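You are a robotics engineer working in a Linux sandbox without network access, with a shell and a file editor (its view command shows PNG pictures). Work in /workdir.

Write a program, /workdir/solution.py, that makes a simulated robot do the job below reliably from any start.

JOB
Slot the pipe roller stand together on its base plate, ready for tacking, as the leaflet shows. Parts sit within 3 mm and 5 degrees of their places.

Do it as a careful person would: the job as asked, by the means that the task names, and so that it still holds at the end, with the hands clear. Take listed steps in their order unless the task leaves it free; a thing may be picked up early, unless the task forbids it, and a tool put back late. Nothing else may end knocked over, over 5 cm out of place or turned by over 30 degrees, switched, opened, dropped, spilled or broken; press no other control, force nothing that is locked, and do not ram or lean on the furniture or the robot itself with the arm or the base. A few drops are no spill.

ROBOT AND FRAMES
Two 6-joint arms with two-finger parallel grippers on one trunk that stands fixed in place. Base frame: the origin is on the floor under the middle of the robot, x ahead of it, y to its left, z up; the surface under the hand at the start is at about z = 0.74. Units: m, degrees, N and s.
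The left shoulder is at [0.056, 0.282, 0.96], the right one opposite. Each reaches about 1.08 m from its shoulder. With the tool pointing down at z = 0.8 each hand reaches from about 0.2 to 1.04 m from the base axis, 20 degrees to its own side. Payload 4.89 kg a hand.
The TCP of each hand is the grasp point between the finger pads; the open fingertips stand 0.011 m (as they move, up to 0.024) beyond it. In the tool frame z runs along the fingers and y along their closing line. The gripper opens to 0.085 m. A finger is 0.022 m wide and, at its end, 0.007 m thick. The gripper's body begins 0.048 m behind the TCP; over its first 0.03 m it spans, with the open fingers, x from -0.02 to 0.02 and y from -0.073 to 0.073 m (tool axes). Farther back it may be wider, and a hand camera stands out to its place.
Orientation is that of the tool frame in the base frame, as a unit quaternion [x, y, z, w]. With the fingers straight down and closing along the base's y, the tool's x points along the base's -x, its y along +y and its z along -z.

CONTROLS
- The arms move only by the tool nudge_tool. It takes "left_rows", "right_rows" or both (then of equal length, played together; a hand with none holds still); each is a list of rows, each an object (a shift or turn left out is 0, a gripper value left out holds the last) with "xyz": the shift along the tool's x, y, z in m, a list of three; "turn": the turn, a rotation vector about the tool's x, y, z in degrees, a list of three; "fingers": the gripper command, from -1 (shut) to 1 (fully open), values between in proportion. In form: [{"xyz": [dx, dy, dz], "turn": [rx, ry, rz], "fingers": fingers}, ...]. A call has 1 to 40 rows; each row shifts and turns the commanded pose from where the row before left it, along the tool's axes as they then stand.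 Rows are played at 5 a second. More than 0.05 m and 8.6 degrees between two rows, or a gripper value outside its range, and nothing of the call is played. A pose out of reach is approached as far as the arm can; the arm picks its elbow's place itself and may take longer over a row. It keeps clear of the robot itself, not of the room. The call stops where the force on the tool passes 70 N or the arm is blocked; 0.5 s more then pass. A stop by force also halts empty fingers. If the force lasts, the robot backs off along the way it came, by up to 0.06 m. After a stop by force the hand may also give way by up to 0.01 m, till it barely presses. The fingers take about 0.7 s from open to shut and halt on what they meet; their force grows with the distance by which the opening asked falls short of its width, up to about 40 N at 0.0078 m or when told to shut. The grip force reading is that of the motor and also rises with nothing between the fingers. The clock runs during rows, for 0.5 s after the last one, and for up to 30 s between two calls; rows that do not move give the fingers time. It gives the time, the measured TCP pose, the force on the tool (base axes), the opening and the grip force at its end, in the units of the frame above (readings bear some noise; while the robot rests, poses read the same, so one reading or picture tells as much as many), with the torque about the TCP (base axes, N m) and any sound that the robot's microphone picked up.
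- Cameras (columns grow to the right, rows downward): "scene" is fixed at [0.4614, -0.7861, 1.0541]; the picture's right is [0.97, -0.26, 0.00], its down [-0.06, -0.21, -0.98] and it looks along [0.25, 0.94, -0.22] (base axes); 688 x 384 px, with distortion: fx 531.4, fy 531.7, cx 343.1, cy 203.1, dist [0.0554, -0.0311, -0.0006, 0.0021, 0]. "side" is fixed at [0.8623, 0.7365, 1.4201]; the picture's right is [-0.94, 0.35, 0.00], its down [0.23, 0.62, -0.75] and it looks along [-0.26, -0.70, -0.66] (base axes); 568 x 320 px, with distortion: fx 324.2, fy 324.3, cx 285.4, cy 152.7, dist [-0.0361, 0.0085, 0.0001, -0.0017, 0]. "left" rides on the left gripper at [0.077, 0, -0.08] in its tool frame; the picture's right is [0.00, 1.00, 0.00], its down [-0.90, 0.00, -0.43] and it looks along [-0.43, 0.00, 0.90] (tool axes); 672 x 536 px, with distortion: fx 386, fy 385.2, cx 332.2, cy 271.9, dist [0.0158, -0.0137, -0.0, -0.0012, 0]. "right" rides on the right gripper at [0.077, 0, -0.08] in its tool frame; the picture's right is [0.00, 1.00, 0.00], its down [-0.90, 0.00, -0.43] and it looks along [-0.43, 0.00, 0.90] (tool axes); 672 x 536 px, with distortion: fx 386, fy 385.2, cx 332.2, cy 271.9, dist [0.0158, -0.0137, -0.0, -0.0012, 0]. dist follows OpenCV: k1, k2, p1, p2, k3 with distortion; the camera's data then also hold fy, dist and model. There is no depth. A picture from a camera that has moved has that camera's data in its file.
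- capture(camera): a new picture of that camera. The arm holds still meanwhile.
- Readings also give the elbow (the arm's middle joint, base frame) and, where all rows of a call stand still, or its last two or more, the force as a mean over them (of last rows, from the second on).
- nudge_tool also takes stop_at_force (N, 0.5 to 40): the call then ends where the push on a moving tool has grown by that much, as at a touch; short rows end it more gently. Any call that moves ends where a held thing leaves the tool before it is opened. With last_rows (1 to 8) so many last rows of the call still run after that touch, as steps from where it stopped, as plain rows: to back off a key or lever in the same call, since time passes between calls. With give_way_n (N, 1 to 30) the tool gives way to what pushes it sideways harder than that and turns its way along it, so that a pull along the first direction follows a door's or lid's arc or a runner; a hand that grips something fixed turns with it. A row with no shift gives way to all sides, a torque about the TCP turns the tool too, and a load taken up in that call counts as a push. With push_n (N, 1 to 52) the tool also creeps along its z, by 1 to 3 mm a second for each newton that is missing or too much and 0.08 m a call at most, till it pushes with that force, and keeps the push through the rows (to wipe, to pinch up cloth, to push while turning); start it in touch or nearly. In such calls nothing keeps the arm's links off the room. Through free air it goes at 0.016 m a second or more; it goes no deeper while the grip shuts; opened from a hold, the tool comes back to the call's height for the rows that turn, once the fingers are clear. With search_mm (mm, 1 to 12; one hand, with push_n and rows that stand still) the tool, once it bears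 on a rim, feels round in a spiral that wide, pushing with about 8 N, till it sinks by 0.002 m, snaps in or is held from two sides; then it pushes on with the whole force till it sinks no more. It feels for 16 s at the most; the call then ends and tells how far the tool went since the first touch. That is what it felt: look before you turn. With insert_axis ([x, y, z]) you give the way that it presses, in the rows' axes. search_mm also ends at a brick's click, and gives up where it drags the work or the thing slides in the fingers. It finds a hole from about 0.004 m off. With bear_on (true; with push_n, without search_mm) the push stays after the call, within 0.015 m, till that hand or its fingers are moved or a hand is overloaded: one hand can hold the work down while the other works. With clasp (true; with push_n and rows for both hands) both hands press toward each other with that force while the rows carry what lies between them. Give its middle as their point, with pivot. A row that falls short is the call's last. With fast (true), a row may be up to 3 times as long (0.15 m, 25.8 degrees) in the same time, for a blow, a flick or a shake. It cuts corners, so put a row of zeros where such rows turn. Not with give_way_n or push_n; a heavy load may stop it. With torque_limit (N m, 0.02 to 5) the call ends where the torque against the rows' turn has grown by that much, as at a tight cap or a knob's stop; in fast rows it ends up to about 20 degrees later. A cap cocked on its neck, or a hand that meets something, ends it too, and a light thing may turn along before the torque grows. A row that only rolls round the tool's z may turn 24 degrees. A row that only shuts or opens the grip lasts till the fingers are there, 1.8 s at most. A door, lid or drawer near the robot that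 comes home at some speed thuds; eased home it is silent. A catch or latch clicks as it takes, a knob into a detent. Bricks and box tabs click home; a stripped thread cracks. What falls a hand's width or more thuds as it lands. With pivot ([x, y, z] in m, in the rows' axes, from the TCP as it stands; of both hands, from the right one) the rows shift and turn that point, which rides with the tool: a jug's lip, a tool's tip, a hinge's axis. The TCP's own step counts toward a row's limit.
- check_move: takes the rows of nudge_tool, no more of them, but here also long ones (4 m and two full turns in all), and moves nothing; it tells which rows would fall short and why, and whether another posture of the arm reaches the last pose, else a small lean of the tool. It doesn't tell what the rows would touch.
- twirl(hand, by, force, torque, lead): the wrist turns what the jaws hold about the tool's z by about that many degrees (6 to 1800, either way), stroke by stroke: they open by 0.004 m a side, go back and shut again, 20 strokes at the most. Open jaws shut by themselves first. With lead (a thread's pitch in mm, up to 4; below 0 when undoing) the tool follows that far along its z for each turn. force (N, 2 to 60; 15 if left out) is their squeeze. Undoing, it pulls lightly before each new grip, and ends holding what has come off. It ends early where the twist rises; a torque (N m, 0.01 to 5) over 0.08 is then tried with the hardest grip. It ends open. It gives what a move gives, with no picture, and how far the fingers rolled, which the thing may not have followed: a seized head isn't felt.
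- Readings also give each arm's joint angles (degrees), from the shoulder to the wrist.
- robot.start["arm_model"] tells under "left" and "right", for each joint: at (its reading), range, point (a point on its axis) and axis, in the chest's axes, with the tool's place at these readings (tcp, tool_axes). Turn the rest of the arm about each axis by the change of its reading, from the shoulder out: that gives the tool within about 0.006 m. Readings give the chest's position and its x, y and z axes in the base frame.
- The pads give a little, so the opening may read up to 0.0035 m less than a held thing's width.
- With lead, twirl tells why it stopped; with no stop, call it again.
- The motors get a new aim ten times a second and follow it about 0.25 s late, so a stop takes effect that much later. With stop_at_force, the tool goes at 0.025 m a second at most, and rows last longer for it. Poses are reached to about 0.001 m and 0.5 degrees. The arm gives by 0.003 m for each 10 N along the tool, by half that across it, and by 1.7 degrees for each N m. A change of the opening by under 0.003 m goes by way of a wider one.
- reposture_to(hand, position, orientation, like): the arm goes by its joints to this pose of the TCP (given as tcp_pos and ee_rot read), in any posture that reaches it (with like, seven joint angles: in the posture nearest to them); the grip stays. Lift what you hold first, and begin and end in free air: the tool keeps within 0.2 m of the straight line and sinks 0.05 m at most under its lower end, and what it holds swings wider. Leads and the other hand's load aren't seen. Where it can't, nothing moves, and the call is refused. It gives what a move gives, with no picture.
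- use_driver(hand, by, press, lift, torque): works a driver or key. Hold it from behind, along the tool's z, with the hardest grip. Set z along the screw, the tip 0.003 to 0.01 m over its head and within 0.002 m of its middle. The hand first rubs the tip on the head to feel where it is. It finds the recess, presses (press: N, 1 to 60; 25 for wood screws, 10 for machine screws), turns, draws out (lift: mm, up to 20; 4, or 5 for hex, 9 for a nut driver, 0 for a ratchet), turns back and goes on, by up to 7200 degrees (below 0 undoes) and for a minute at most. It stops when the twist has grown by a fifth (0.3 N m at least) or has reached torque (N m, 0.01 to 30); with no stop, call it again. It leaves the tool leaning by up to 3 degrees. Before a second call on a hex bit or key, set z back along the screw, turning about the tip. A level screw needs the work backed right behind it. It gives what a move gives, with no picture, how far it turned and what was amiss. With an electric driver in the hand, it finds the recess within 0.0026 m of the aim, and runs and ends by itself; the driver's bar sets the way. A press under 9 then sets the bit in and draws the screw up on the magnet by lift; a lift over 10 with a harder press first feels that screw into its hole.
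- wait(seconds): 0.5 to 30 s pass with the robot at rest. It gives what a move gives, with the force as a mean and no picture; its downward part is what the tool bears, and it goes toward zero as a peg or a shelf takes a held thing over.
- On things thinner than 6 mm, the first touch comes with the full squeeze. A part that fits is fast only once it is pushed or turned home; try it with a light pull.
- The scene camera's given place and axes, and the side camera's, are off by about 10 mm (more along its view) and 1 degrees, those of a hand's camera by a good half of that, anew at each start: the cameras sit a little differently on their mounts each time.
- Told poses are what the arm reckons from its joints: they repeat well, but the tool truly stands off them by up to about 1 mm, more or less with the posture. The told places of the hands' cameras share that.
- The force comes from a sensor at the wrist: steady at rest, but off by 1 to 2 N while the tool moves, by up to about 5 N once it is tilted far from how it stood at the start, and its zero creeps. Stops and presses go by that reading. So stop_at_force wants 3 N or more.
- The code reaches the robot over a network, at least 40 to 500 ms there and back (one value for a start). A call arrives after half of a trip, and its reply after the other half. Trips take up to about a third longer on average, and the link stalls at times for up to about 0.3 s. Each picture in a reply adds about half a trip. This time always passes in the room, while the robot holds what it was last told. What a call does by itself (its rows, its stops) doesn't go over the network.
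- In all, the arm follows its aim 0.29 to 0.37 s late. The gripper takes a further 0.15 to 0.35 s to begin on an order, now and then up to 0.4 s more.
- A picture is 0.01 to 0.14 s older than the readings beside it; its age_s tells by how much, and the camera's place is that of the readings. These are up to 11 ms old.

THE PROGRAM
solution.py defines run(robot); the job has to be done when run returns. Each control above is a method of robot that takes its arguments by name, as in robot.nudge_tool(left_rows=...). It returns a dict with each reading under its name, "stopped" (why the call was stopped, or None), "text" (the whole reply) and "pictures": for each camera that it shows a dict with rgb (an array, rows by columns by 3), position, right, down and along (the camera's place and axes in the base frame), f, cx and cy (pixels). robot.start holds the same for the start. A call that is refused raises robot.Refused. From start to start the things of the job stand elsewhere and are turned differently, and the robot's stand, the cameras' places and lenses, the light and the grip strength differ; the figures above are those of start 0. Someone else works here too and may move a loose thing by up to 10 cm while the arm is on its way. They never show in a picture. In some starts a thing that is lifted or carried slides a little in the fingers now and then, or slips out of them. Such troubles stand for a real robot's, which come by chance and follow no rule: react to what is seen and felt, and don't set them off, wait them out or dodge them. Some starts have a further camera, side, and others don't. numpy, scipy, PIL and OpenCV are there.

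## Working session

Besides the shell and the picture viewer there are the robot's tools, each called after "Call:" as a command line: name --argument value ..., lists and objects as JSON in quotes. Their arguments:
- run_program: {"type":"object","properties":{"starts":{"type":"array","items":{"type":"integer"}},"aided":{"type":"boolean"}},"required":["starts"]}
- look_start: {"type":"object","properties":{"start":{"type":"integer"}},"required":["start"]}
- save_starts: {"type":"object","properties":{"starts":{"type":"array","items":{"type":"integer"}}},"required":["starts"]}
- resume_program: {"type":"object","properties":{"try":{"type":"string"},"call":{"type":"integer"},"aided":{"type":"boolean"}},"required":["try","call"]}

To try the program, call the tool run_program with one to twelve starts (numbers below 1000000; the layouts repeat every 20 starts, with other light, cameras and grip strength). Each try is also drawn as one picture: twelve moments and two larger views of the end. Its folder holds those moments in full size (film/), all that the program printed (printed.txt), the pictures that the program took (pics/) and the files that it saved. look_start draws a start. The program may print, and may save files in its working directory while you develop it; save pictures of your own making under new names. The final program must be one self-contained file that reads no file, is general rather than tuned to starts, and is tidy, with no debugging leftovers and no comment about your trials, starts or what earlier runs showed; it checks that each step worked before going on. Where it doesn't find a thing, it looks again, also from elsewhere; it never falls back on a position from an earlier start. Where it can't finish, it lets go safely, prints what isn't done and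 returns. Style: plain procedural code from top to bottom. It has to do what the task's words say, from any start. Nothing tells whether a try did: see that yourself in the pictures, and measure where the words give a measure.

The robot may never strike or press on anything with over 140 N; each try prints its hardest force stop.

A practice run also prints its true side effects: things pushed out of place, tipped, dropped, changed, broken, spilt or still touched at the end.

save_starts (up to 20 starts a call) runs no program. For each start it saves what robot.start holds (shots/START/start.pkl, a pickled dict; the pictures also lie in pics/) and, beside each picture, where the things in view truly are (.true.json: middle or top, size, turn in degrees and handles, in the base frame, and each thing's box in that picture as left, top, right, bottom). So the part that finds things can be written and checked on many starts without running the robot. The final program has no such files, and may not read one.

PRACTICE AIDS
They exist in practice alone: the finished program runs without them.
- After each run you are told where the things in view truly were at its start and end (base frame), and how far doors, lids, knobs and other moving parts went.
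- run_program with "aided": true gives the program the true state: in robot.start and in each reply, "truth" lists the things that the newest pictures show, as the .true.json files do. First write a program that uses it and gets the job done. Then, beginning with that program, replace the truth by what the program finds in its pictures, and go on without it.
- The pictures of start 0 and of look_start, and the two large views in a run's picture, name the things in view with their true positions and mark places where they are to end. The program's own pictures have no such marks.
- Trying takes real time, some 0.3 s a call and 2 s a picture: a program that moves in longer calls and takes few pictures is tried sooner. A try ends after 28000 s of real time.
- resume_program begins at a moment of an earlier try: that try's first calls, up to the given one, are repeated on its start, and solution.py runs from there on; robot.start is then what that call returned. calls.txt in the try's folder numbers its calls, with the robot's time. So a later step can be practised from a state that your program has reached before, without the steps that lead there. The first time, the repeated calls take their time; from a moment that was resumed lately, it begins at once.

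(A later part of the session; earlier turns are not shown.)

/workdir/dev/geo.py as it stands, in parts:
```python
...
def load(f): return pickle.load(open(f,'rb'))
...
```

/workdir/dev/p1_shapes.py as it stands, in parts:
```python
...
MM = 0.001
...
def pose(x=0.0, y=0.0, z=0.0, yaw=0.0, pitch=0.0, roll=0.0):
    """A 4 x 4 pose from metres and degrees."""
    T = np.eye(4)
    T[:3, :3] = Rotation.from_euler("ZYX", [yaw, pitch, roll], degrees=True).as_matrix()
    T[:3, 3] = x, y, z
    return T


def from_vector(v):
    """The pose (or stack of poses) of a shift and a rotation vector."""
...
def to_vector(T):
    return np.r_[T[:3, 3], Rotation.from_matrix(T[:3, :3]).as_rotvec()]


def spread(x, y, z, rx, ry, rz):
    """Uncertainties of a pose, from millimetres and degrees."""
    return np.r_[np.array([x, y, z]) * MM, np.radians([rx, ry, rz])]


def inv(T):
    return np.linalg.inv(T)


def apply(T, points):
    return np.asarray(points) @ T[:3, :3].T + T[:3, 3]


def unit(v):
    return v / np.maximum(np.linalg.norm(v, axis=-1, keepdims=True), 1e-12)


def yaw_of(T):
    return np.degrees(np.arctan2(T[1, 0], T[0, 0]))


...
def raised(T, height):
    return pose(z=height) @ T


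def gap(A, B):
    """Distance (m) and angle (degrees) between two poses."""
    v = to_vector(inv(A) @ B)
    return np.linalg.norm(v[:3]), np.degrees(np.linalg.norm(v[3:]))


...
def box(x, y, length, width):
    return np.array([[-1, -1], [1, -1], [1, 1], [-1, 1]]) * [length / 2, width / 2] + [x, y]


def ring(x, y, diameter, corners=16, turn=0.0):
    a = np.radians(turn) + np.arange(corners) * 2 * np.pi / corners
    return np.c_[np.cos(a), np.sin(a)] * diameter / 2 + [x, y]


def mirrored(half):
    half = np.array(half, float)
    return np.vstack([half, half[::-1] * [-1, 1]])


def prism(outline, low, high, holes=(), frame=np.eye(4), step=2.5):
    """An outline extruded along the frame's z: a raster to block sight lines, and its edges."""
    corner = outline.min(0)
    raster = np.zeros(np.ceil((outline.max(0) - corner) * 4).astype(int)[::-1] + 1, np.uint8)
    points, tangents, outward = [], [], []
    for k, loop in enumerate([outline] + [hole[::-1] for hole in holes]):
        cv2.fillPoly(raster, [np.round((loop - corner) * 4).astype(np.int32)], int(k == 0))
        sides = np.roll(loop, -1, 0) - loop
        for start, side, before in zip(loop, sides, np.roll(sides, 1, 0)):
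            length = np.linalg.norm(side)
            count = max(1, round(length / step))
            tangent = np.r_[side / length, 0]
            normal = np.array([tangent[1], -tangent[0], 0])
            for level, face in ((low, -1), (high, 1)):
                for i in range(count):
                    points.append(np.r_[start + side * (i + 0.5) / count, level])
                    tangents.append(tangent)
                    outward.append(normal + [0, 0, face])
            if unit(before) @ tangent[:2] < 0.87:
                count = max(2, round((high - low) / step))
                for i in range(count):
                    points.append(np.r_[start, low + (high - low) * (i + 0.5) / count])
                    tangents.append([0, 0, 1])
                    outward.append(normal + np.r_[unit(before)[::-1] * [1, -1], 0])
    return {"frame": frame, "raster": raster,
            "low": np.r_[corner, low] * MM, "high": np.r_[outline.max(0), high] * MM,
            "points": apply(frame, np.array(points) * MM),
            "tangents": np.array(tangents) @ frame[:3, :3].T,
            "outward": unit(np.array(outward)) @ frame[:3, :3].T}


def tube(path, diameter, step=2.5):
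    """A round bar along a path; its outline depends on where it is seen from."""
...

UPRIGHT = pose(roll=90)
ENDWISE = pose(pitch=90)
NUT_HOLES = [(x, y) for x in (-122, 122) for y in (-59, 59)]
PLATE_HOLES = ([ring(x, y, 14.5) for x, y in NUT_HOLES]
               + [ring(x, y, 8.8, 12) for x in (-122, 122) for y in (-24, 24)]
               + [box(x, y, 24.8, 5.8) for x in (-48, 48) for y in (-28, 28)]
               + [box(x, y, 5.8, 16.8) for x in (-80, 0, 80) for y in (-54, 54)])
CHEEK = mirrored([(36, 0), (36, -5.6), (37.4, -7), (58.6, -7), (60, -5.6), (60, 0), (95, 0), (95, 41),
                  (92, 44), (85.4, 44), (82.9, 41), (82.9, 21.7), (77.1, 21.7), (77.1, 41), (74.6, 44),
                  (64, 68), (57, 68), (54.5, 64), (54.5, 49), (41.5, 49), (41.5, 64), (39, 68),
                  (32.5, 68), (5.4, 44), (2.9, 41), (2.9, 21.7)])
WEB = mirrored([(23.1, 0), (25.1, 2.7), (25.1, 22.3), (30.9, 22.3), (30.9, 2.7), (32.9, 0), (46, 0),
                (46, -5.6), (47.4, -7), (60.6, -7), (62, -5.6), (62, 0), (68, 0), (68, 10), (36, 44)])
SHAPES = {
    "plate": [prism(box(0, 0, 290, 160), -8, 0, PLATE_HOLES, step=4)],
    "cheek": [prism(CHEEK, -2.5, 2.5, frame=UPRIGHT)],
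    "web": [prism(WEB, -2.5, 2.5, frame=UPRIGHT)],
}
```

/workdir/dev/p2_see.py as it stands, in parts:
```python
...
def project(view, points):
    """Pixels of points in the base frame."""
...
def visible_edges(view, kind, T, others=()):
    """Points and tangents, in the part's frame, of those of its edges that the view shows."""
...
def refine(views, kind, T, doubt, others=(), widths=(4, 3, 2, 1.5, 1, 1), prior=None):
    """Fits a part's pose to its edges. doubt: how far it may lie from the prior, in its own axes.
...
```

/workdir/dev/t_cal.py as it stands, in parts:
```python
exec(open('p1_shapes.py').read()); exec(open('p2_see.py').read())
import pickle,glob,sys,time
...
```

```bash
cd /workdir/dev; python3 - <<'EOF'
s=open('p1_shapes.py').read()
s=s[:s.index('UPRIGHT = ')]+'''UPRIGHT = pose(roll=90)
ENDWISE = pose(pitch=90)
NUT_HOLES = [(x, y) for x in (-122, 122) for y in (-59, 59)]
PLATE_HOLES = ([ring(x, y, 14.4) for x, y in NUT_HOLES]
               + [ring(x, y, 8.8, 12) for x in (-122, 122) for y in (-24, 24)]
               + [box(x, y, 24.7, 5.7) for x in (-48, 48) for y in (-28, 28)]
               + [box(x, y, 5.7, 16.7) for x in (-80, 0, 80) for y in (-54, 54)])
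CHEEK = mirrored([(36, 0), (36, -5.6), (37.4, -7), (58.6, -7), (60, -5.6), (60, 0), (95, 0), (95, 41),
                  (92, 44), (85.4, 44), (82.9, 41), (82.9, 21.7), (77.1, 21.7), (77.1, 41), (74.6, 44),
                  (64, 68), (57, 68), (54.5, 64), (54.5, 49), (41.5, 49), (41.5, 64), (39, 68),
                  (32.5, 68), (5.4, 44), (2.9, 41), (2.9, 21.7)])
WEB = mirrored([(23.1, 0), (25.1, 2.7), (25.1, 22.3), (30.9, 22.3), (30.9, 2.7), (32.9, 0), (46, 0),
                (46, -5.6), (47.4, -7), (60.6, -7), (62, -5.6), (62, 0), (68, 0), (68, 10), (36, 44)])
LOOP = mirrored([(24, 7)] + [(10 + 14 * np.cos(a), 41 + 14 * np.sin(a)) for a in np.linspace(0, np.pi / 2, 9)])

# Every part's origin is on the level where it seats, with z up and y the way that the fingers close on it.
SHAPES = {
    "plate": [prism(box(0, 0, 290, 160), -8, 0, PLATE_HOLES, step=4)],
    "nut": [prism(ring(0, 0, 21.94, 6), 0, 11, [ring(0, 0, 10, 24)], step=1.2),
            prism(ring(0, 0, 13.6, 24), -4, 0, [ring(0, 0, 10, 24)])],
    "cheek": [prism(CHEEK, -2.5, 2.5, frame=UPRIGHT, step=1.7)],
    "web": [prism(WEB, -2.5, 2.5, frame=UPRIGHT, step=1.7)],
    "roller": [prism(ring(0, 0, 50, 48), -21.5, 21.5, frame=ENDWISE),
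               prism(ring(0, 0, 47, 48), -23, 23, frame=ENDWISE),
               prism(ring(0, 0, 12, 24), -37.5, 37.5, frame=ENDWISE),
               tube([(-21.5, 0, 0), (21.5, 0, 0)], 50, 1.5),
               tube([(23, 0, 0), (37, 0, 0)], 12, 1), tube([(-37, 0, 0), (-23, 0, 0)], 12, 1)],
    "handle": [tube([(x, 0, z) for x, z in LOOP], 10, 1.5),
               prism(np.vstack([mirrored([(28, 0), (28, 46), (23, 55), (14, 59)]),
                                mirrored([(20, 0), (20, 44), (13, 51)])[::-1]]), -3.5, 3.5,
                     frame=UPRIGHT, step=None)]
              + [prism(ring(x, 0, 15, 24), 0, 2) for x in (-24, 24)]
              + [tube([(x, 0, -6.5), (x, 0, -0.5)], 8, 1) for x in (-24, 24)],
    "rack": [prism(box(0, 0, 170, 212), -10, 0, step=4)]
            + [prism(box(0, 42 * i + side, 150, 8), 0, 12, step=6) for i in range(-2, 3) for side in (-7, 7)],
    "board": [prism(box(0, 0, 200, 220), -12, 0, step=4)],
    "leaflet": [prism(box(0, 164, 420, 328), -150, 0, frame=pose(roll=54), step=6)],
}
'''
s=s.replace('''        sides = np.roll(loop, -1, 0) - loop
''','''        if step is None:
            return solid
        sides = np.roll(loop, -1, 0) - loop
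''').replace('''    points, tangents, outward = [], [], []
    for k, loop''','''    solid = {"frame": frame, "raster": raster,
             "low": np.r_[corner, low] * MM, "high": np.r_[outline.max(0), high] * MM}
    points, tangents, outward = [], [], []
    for k, loop''').replace('''    return {"frame": frame, "raster": raster,
            "low": np.r_[corner, low] * MM, "high": np.r_[outline.max(0), high] * MM,
            "points": apply(frame, np.array(points) * MM),
            "tangents": np.array(tangents) @ frame[:3, :3].T,
            "outward": unit(np.array(outward)) @ frame[:3, :3].T}''','''    return dict(solid, points=apply(frame, np.array(points) * MM),
                tangents=np.array(tangents) @ frame[:3, :3].T,
                outward=unit(np.array(outward)) @ frame[:3, :3].T)''')
open('p1_shapes.py','w').write(s)
EOF
cat > p3_arm.py <<'EOF'


# ---------------------------------------------------------------- the arms

HANDS = ("left", "right")
DOWN = pose(pitch=180)
FULL_OPENING = 0.085
cell = {}


def tip_depth(opening):
    """How far the fingertips stand beyond the TCP at this opening."""
    return np.sqrt(0.057 ** 2 - (opening / 2 - 0.006) ** 2) - 0.0328


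def hand_blocks(opening):
    """The gripper as blocks in the tool frame, each as its least and greatest x, y and z."""
    half, tip = opening / 2 / MM, tip_depth(opening) / MM
    knuckle = 63 + 0.28 * half
    finger = [((-11, half, tip - 38), (11, half + 7, tip)),
              ((-8, half + 7, tip - 40), (8, half + 13.5, tip - 6)),
              ((-16, half + 1, tip - 50), (16, half + 33, tip - 40)),
              ((-20, 0.6 * half + 3, tip - 65), (20, (half + 36 + knuckle) / 2, tip - 50))]
    blocks = finger + [((a[0], -b[1], a[2]), (b[0], -a[1], b[2])) for a, b in finger]
    blocks += [((-20, -knuckle, -100), (20, knuckle, tip - 65)), ((-55, -20, -122), (-20, 20, -83)),
               ((-40, -40, -200), (40, 40, -100)), ((60, -20, -118), (100, 20, -80))]
    return np.array(blocks) * MM


def hand_points(opening):
    """Points over the outside of the gripper, in the tool frame."""
    points = []
    for k, (low, high) in enumerate(hand_blocks(opening)):
        spacing = 4.5 * MM if k in (0, 1, 4, 5) else 10 * MM
        axes = [np.linspace(a, b, int((b - a) / spacing) + 2) for a, b in zip(low, high)]
        grid = np.stack(np.meshgrid(*axes), -1).reshape(-1, 3)
        points.append(grid[((grid == low) | (grid == high)).any(1)])
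    return np.vstack(points)


def solve_arm(hand, targets):
    """Joint angles (degrees) for a stack of tool poses, and how much room each leaves to the arm's limits."""
    model = cell["robot"].start["arm_model"][hand]
    joints = [j for j, axis in enumerate(model["axis"]) if any(axis)]
    rest, limits = np.radians(model["at"])[joints], np.radians(model["range"])[joints]
    axes, points = unit(np.array(model["axis"])[joints]), np.array(model["point"])[joints]
    chest, home = np.eye(4), np.eye(4)
    chest[:3, :3] = np.transpose(cell["robot"].start["chest axes"])
    chest[:3, 3] = cell["robot"].start["chest position"]
    home[:3, :3], home[:3, 3] = np.transpose(model["tool_axes"]), model["tcp"]
    targets = inv(chest) @ np.reshape(targets, (-1, 4, 4))
    q = np.tile(rest, (len(targets), 1))
    turn = np.linalg.inv(home[:3, :3]) @ targets[:, :3, :3]
    q[:, -1] += np.arctan2(turn[:, 1, 0], turn[:, 0, 0]) * (axes[-1] @ home[:3, 2])
    for _ in range(24):
        T = np.tile(np.eye(4), (len(q), 1, 1))
        lines = []
        for j in range(len(joints)):
            lines.append((T[:, :3, :3] @ axes[j], T[:, :3, :3] @ points[j] + T[:, :3, 3]))
            screw = from_vector(np.c_[np.zeros((len(q), 3)), (q[:, j, None] - rest[j]) * axes[j]])
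            screw[:, :3, 3] = points[j] - screw[:, :3, :3] @ points[j]
            T = T @ screw
        T = T @ home
        twist = Rotation.from_matrix(targets[:, :3, :3] @ T[:, :3, :3].transpose(0, 2, 1)).as_rotvec()
        error = np.c_[targets[:, :3, 3] - T[:, :3, 3], twist]
        J = np.stack([np.c_[np.cross(axis, T[:, :3, 3] - point), axis] for axis, point in lines], 1)
        step = np.linalg.solve(J @ J.transpose(0, 2, 1) + 1e-4 * np.eye(6), J @ error[..., None])[..., 0]
        q += step / np.maximum(1, np.abs(step).max(1, keepdims=True) / 0.4)
        q[:, :-1] = np.clip(q[:, :-1], limits[:-1, 0] + 0.03, limits[:-1, 1])
    q[:, -1] = (q[:, -1] + np.pi) % (2 * np.pi) - np.pi
    room = np.degrees(np.minimum(q - limits[:, 0], limits[:, 1] - q))
    room[:, -1] = 5 * room[:, -1] + 10
    return np.degrees(q), np.where(np.linalg.norm(error, axis=1) < 1e-3, room.min(1), -1)


def within_reach(hand, T, room=22):
    """The pose, drawn in toward the shoulder as far as the arm needs."""
    inward = unit(np.r_[np.array(cell["robot"].start["arm_model"][hand]["point"][0][:2]) - T[:2, 3], 0])
    choices = np.array([pose(*(inward * shift)) @ T for shift in np.arange(0, 0.4, 0.01)])
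    return choices[np.argmax(solve_arm(hand, choices)[1] >= room)]


def tool(hand):
    T = np.eye(4)
    T[:3, :3] = Rotation.from_quat(cell["reading"][hand + "_ee_rot"]).as_matrix()
    T[:3, 3] = cell["reading"][hand + "_tcp_pos"]
    return T


def opening_of(hand):
    return cell["reading"][hand + "_gripper_width"]


def play(hand, rows, aim, **options):
    """Plays rows that end at the aim and keeps track of the commanded pose. Tells why they stopped, if so."""
    for first in range(0, len(rows), 40):
        cell["reading"] = cell["robot"].nudge_tool(**{hand + "_rows": rows[first:first + 40]}, **options)
        if cell["reading"]["stopped"]:
            break
    distance, angle = gap(aim, tool(hand))
    astray = cell["reading"]["stopped"] or distance > 1.5 * MM or angle > 0.8
    cell["aim"][hand] = aim @ from_vector(to_vector(inv(aim) @ tool(hand)) * (1 if astray else 0.25))
    return cell["reading"]["stopped"]


def swing_and_yaw(T):
    """Splits a tool's orientation into its lean from straight down and its turn about the vertical."""
    axis = np.cross([0, 0, -1], T[:3, 2])
    swing = unit(axis) * np.arccos(np.clip(-T[2, 2], -1, 1))
    return swing, yaw_of(from_vector(np.r_[0, 0, 0, -swing]) @ T @ DOWN)


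def move(hand, target, step=0.035, **options):
    """Moves the tool in a straight line, easing in and out, and rolls the way that the wrist allows."""
    start = cell["aim"][hand]
    (swing0, yaw0), (swing1, yaw1) = swing_and_yaw(start), swing_and_yaw(target)
    turn = (yaw1 - yaw0 + 180) % 360 - 180
    if abs(turn) > 20 or gap(start, target)[0] > 0.1:
        angles = solve_arm(hand, target)[0][0]
        now = cell["reading"][hand + "_joint angles"]
        wrist = (angles[-1] - now[-1] - angles[0] + now[0]) * (1 if hand == "left" else -1)
        turn += 360 * round((wrist - turn) / 360)
    shift = target[:3, 3] - start[:3, 3]
    count = max(np.linalg.norm(shift) / step, (abs(turn) + np.degrees(np.linalg.norm(swing1 - swing0))) / 8)
    pace = np.ones(int(count) + 1)
    if not options:
        pace = np.r_[0.3, 0.7, pace[1:], 0.6, 0.3, 0.1, 0] if count > 0.5 else np.r_[1, 0]
    rows, before = [], start
    for s in np.cumsum(pace) / pace.sum():
        T = from_vector(np.r_[start[:3, 3] + s * shift, swing0 + s * (swing1 - swing0)])
        T = T @ pose(yaw=yaw0 + s * turn) @ DOWN
        row = to_vector(inv(before) @ T)
        rows.append({"xyz": row[:3].tolist(), "turn": np.degrees(row[3:]).tolist()})
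        before = T
    return play(hand, rows, target, **options)


def set_fingers(hand, opening):
    rows = [{"fingers": float(np.clip(2 * opening / FULL_OPENING - 1, -1, 1))}]
    play(hand, rows, cell["aim"][hand])
    return opening_of(hand)


def at_height(T, z):
    return raised(T, z - T[2, 3])


def travel(hand, target):
    """Goes up until clear of the parts, across, and down to the target."""
    other = HANDS[hand == "left"]
    if not cell["parked"][other]:
        park(other)
    cell["parked"][hand] = False
    cross(hand, target)


def cross(hand, target):
    start, safe = cell["aim"][hand], cell["table"] + 0.17
    distance, angle = gap(at_height(start, 0), at_height(target, 0))
    if distance > 0.015 or angle > 10:
        if start[2, 3] < safe - 0.01:
            move(hand, within_reach(hand, at_height(start, safe), 12))
        if target[2, 3] < safe - 0.01:
            move(hand, within_reach(hand, at_height(target, safe), 12))
    move(hand, target)


def park(hand):
    """Takes a hand out of the other's way."""
    cross(hand, pose(0.45, 0.5 if hand == "left" else -0.5, cell["table"] + 0.28) @ DOWN)
    cell["parked"][hand] = True


# ---------------------------------------------------------------- the hand cameras

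def camera_of(picture):
    T = np.eye(4)
    T[:3, :3] = Rotation.from_matrix(np.c_[picture["right"], picture["down"], picture["along"]]).as_matrix()
    T[:3, 3] = picture["position"]
    return T


def make_view(hand, picture, T, opening):
    """A hand camera's picture with its tool pose, ready for fitting."""
    image = cv2.GaussianBlur(picture["rgb"].astype(np.float32), (0, 0), 0.7)
    view = {"hand": hand, "tool": T, "opening": opening, "image": image, "faint": 0.06,
            "lens": [picture["f"], picture.get("fy", picture["f"]), picture["cx"], picture["cy"],
                     *picture.get("dist", np.zeros(5))],
            "level": cv2.GaussianBlur(image.mean(2), (0, 0), 5) + 12}
    place_camera(view)
    return view


def place_camera(view):
    """Sets a view's camera from the best known mount, and masks the fingers out."""
    hand = view["hand"]
    view["camera"] = view["tool"] @ cell["mount"][hand]
    margin = (0.7 if cell["calibrated"][hand] else 9) * MM
    free = np.zeros(view["level"].shape, np.uint8)
    free[3:-3, 3:-3] = 1
    for low, high in hand_blocks(view["opening"])[:9]:
        low = np.maximum(low - margin, [-1, -1, -0.075])
        corners = np.stack(np.meshgrid(*zip(low, high + margin)), -1).reshape(-1, 3)
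        pixels = project(view, apply(view["tool"], corners))
        cv2.fillConvexPoly(free, cv2.convexHull(pixels.round().astype(np.int32)), 0)
    view["free"] = free.astype(np.float32)


def look(hand):
    picture = cell["robot"].capture(camera=hand)["pictures"][hand]
    return make_view(hand, picture, tool(hand), opening_of(hand))


def begin(robot):
    cell.clear()
    cell.update(robot=robot, reading=robot.start, table=0.74)
    cell["aim"] = {hand: tool(hand) for hand in HANDS}
    cell["mount"] = {hand: inv(tool(hand)) @ camera_of(robot.start["pictures"][hand]) for hand in HANDS}
    cell["calibrated"] = dict.fromkeys(HANDS, False)
    cell["parked"] = dict.fromkeys(HANDS, False)
EOF
cat > lib.py <<'EOF'
import glob,pickle,json,time,types,os
for _f in sorted(glob.glob(os.path.dirname(os.path.abspath(__file__))+'/p[0-9]_*.py')): exec(compile(open(_f).read(),_f,'exec'))
np.set_printoptions(precision=2, suppress=True, linewidth=200)
def start(s):
    r=types.SimpleNamespace(start=pickle.load(open(f'/workdir/shots/{s}/start.pkl','rb'))); begin(r); return r
def truth(s):
    seen={}
    for f in glob.glob(f'/workdir/shots/{s}/pics/*.true.json'):
        for t in json.load(open(f))['things']: seen[(t['name'],tuple(t['centre']))]=t
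    return [seen[k] for k in sorted(seen)]
def draw(v,things,others=(),sc=1,im=None,gain=1):
    if im is None: im=cv2.resize(np.clip(v['image'][...,::-1]*gain,0,255).astype(np.uint8),None,fx=sc,fy=sc,interpolation=cv2.INTER_CUBIC)
    for i,(kind,T) in enumerate(things):
        P,_=visible_edges(v,kind,T,list(others)+things[:i]+things[i+1:])
        for u in (project(v,apply(T,P))+.5)*sc-.5: cv2.circle(im,tuple(np.round(u*16).astype(int)),6,(0,255,0),-1,cv2.LINE_AA,4)
    for c in cv2.findContours(cv2.resize(v['free'],None,fx=sc,fy=sc).round().astype(np.uint8),cv2.RETR_LIST,1)[0]: cv2.polylines(im,[c],True,(255,0,255),1)
    return im
def sheet(ims,cols,f='/tmp/a.png'):
    h=max(i.shape[0] for i in ims); w=max(i.shape[1] for i in ims)
    ims=[np.pad(i,((0,h-i.shape[0]),(0,w-i.shape[1]),(0,0))) for i in ims]
    while len(ims)%cols: ims.append(np.zeros_like(ims[0]))
    cv2.imwrite(f,np.vstack([np.hstack(ims[i:i+cols]) for i in range(0,len(ims),cols)]))
CAL0={'left':[3.85,1.82,-3.54,0.15,-0.5,-0.54],'right':[0.69,2.31,5.27,0.79,-0.22,-0.03]}
def old(f,h):
    a=np.radians(25.5); M=np.eye(4); M[:3,:3]=np.array([[0,1,0],[-np.cos(a),0,-np.sin(a)],[-np.sin(a),0,np.cos(a)]]).T; M[:3,3]=0.077,0,-0.08
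    d=pickle.load(open('/workdir/runs/'+f+'.pkl','rb')); cell['reading']=d['r']
    cell['mount'][h]=M@from_vector(np.array(CAL0[h])*spread(1,1,1,1,1,1)); cell['calibrated'][h]=True
    return make_view(h,d['pic'],tool(h),opening_of(h))
EOF
cat > t1.py <<'EOF'
from lib import *
start(0)
t0=time.time(); print(solve_arm('left',[pose(0.752,0.35,0.795,90)@DOWN,pose(0.65,0.15,0.98)@DOWN,pose(0.95,0.0,0.8)@DOWN,pose(.6,.3,.9,-170)@DOWN]),time.time()-t0)
print(solve_arm('right',[pose(0.639,0.106,0.938,-130)@DOWN,pose(0.639,0.106,0.938,130)@DOWN]))
ims=[]
def show(f,h,things,fit=True,d=spread(2,2,1,1,1,2)):
    v=old(f,h); out=[]
    for i,(k,T) in enumerate(things):
        if fit and k not in('board','rack','leaflet'):
            U,sh,I=refine([v],k,T,d,things[:i]+things[i+1:]); print(f,k,to_vector(inv(T)@U)/spread(1,1,1,1,1,1),round(sh,2)); T=U
        out.append((k,T))
    ims.append(draw(v,out,gain=1.3))
rack=[('rack',pose(0.71,0.35,0.75,90))]+[('web',pose(x,0.35,0.757,90)) for x in(.626,.668,.71)]+[('cheek',pose(x,.35,.757,90)) for x in(.752,.794)]
board=[('board',pose(0.705,-0.26,0.752))]+[('roller',pose(.77,y,.777)) for y in(-.199,-.309)]+[('handle',pose(.655,y,.752)) for y in(-.175,-.23)]
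show('004_start0/cheek_above','left',rack)
show('004_start0/cheek_open','left',[rack[0],rack[4]])
show('004_start0/web_open','left',rack[:2])
show('004_start0/handle_above','right',board)
show('004_start0/nut_open','right',[('nut',pose(.5515,-.16,.744,21))])
show('002_start0/a0','left',[('leaflet',pose(0.987-0.0965,0.095-0.0034,.74,-88))])
sheet(ims,3)
EOF
python3 t1.py
```

```text
(array([[  -5.33,   40.65,   88.13,  128.79,   89.99,   84.66],
       [  12.66,   22.83,   86.49,  109.34,   89.99,   12.66],
       [  17.35,  103.71,    3.72,   41.12,   89.99,   17.35],
       [  -1.48,   15.97,  109.36,  125.33,   89.99, -171.49]]), array([71.35, 77.51, -1.  , 27.57])) 0.007262706756591797
(array([[ 32.39,  42.94,  60.51, 103.46,  90.  , 162.39],
       [ 32.39,  42.93,  60.53, 103.46,  90.  , -97.61]]), array([58.51, 58.53]))
004_start0/cheek_above web [-0.27 -0.04  0.27  0.24  0.05  0.11] 0.75
004_start0/cheek_above web [-0.3  -0.05  0.29  0.22  0.01  0.04] 0.88
004_start0/cheek_above web [-0.21  0.19 -0.03  0.5   0.   -0.03] 0.83
004_start0/cheek_above cheek [-0.54 -0.34  0.44 -0.14  0.12 -0.14] 0.88
004_start0/cheek_above cheek [-0.36 -0.31 -0.03 -0.13 -0.02 -0.08] 0.79
004_start0/cheek_open cheek [-0.15 -0.25  0.4  -0.01  0.19 -0.03] 0.77
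004_start0/web_open web [ 0.03 -0.5   0.11 -0.59  0.14 -0.42] 0.9
004_start0/handle_above roller [ 0.62  0.19 -0.62 -0.05 -0.23 -0.46] 0.76
004_start0/handle_above roller [ 0.54  0.14  0.13 -0.04 -0.    0.11] 0.78
004_start0/handle_above handle [-0.05 -0.38  0.2  -0.38  0.03  0.17] 0.88
004_start0/handle_above handle [-0.14  0.18  0.08  0.2   0.02  0.17] 0.69
004_start0/nut_open nut [-0.14 -0.16  0.52  0.06  0.02 -0.1 ] 0.88
```

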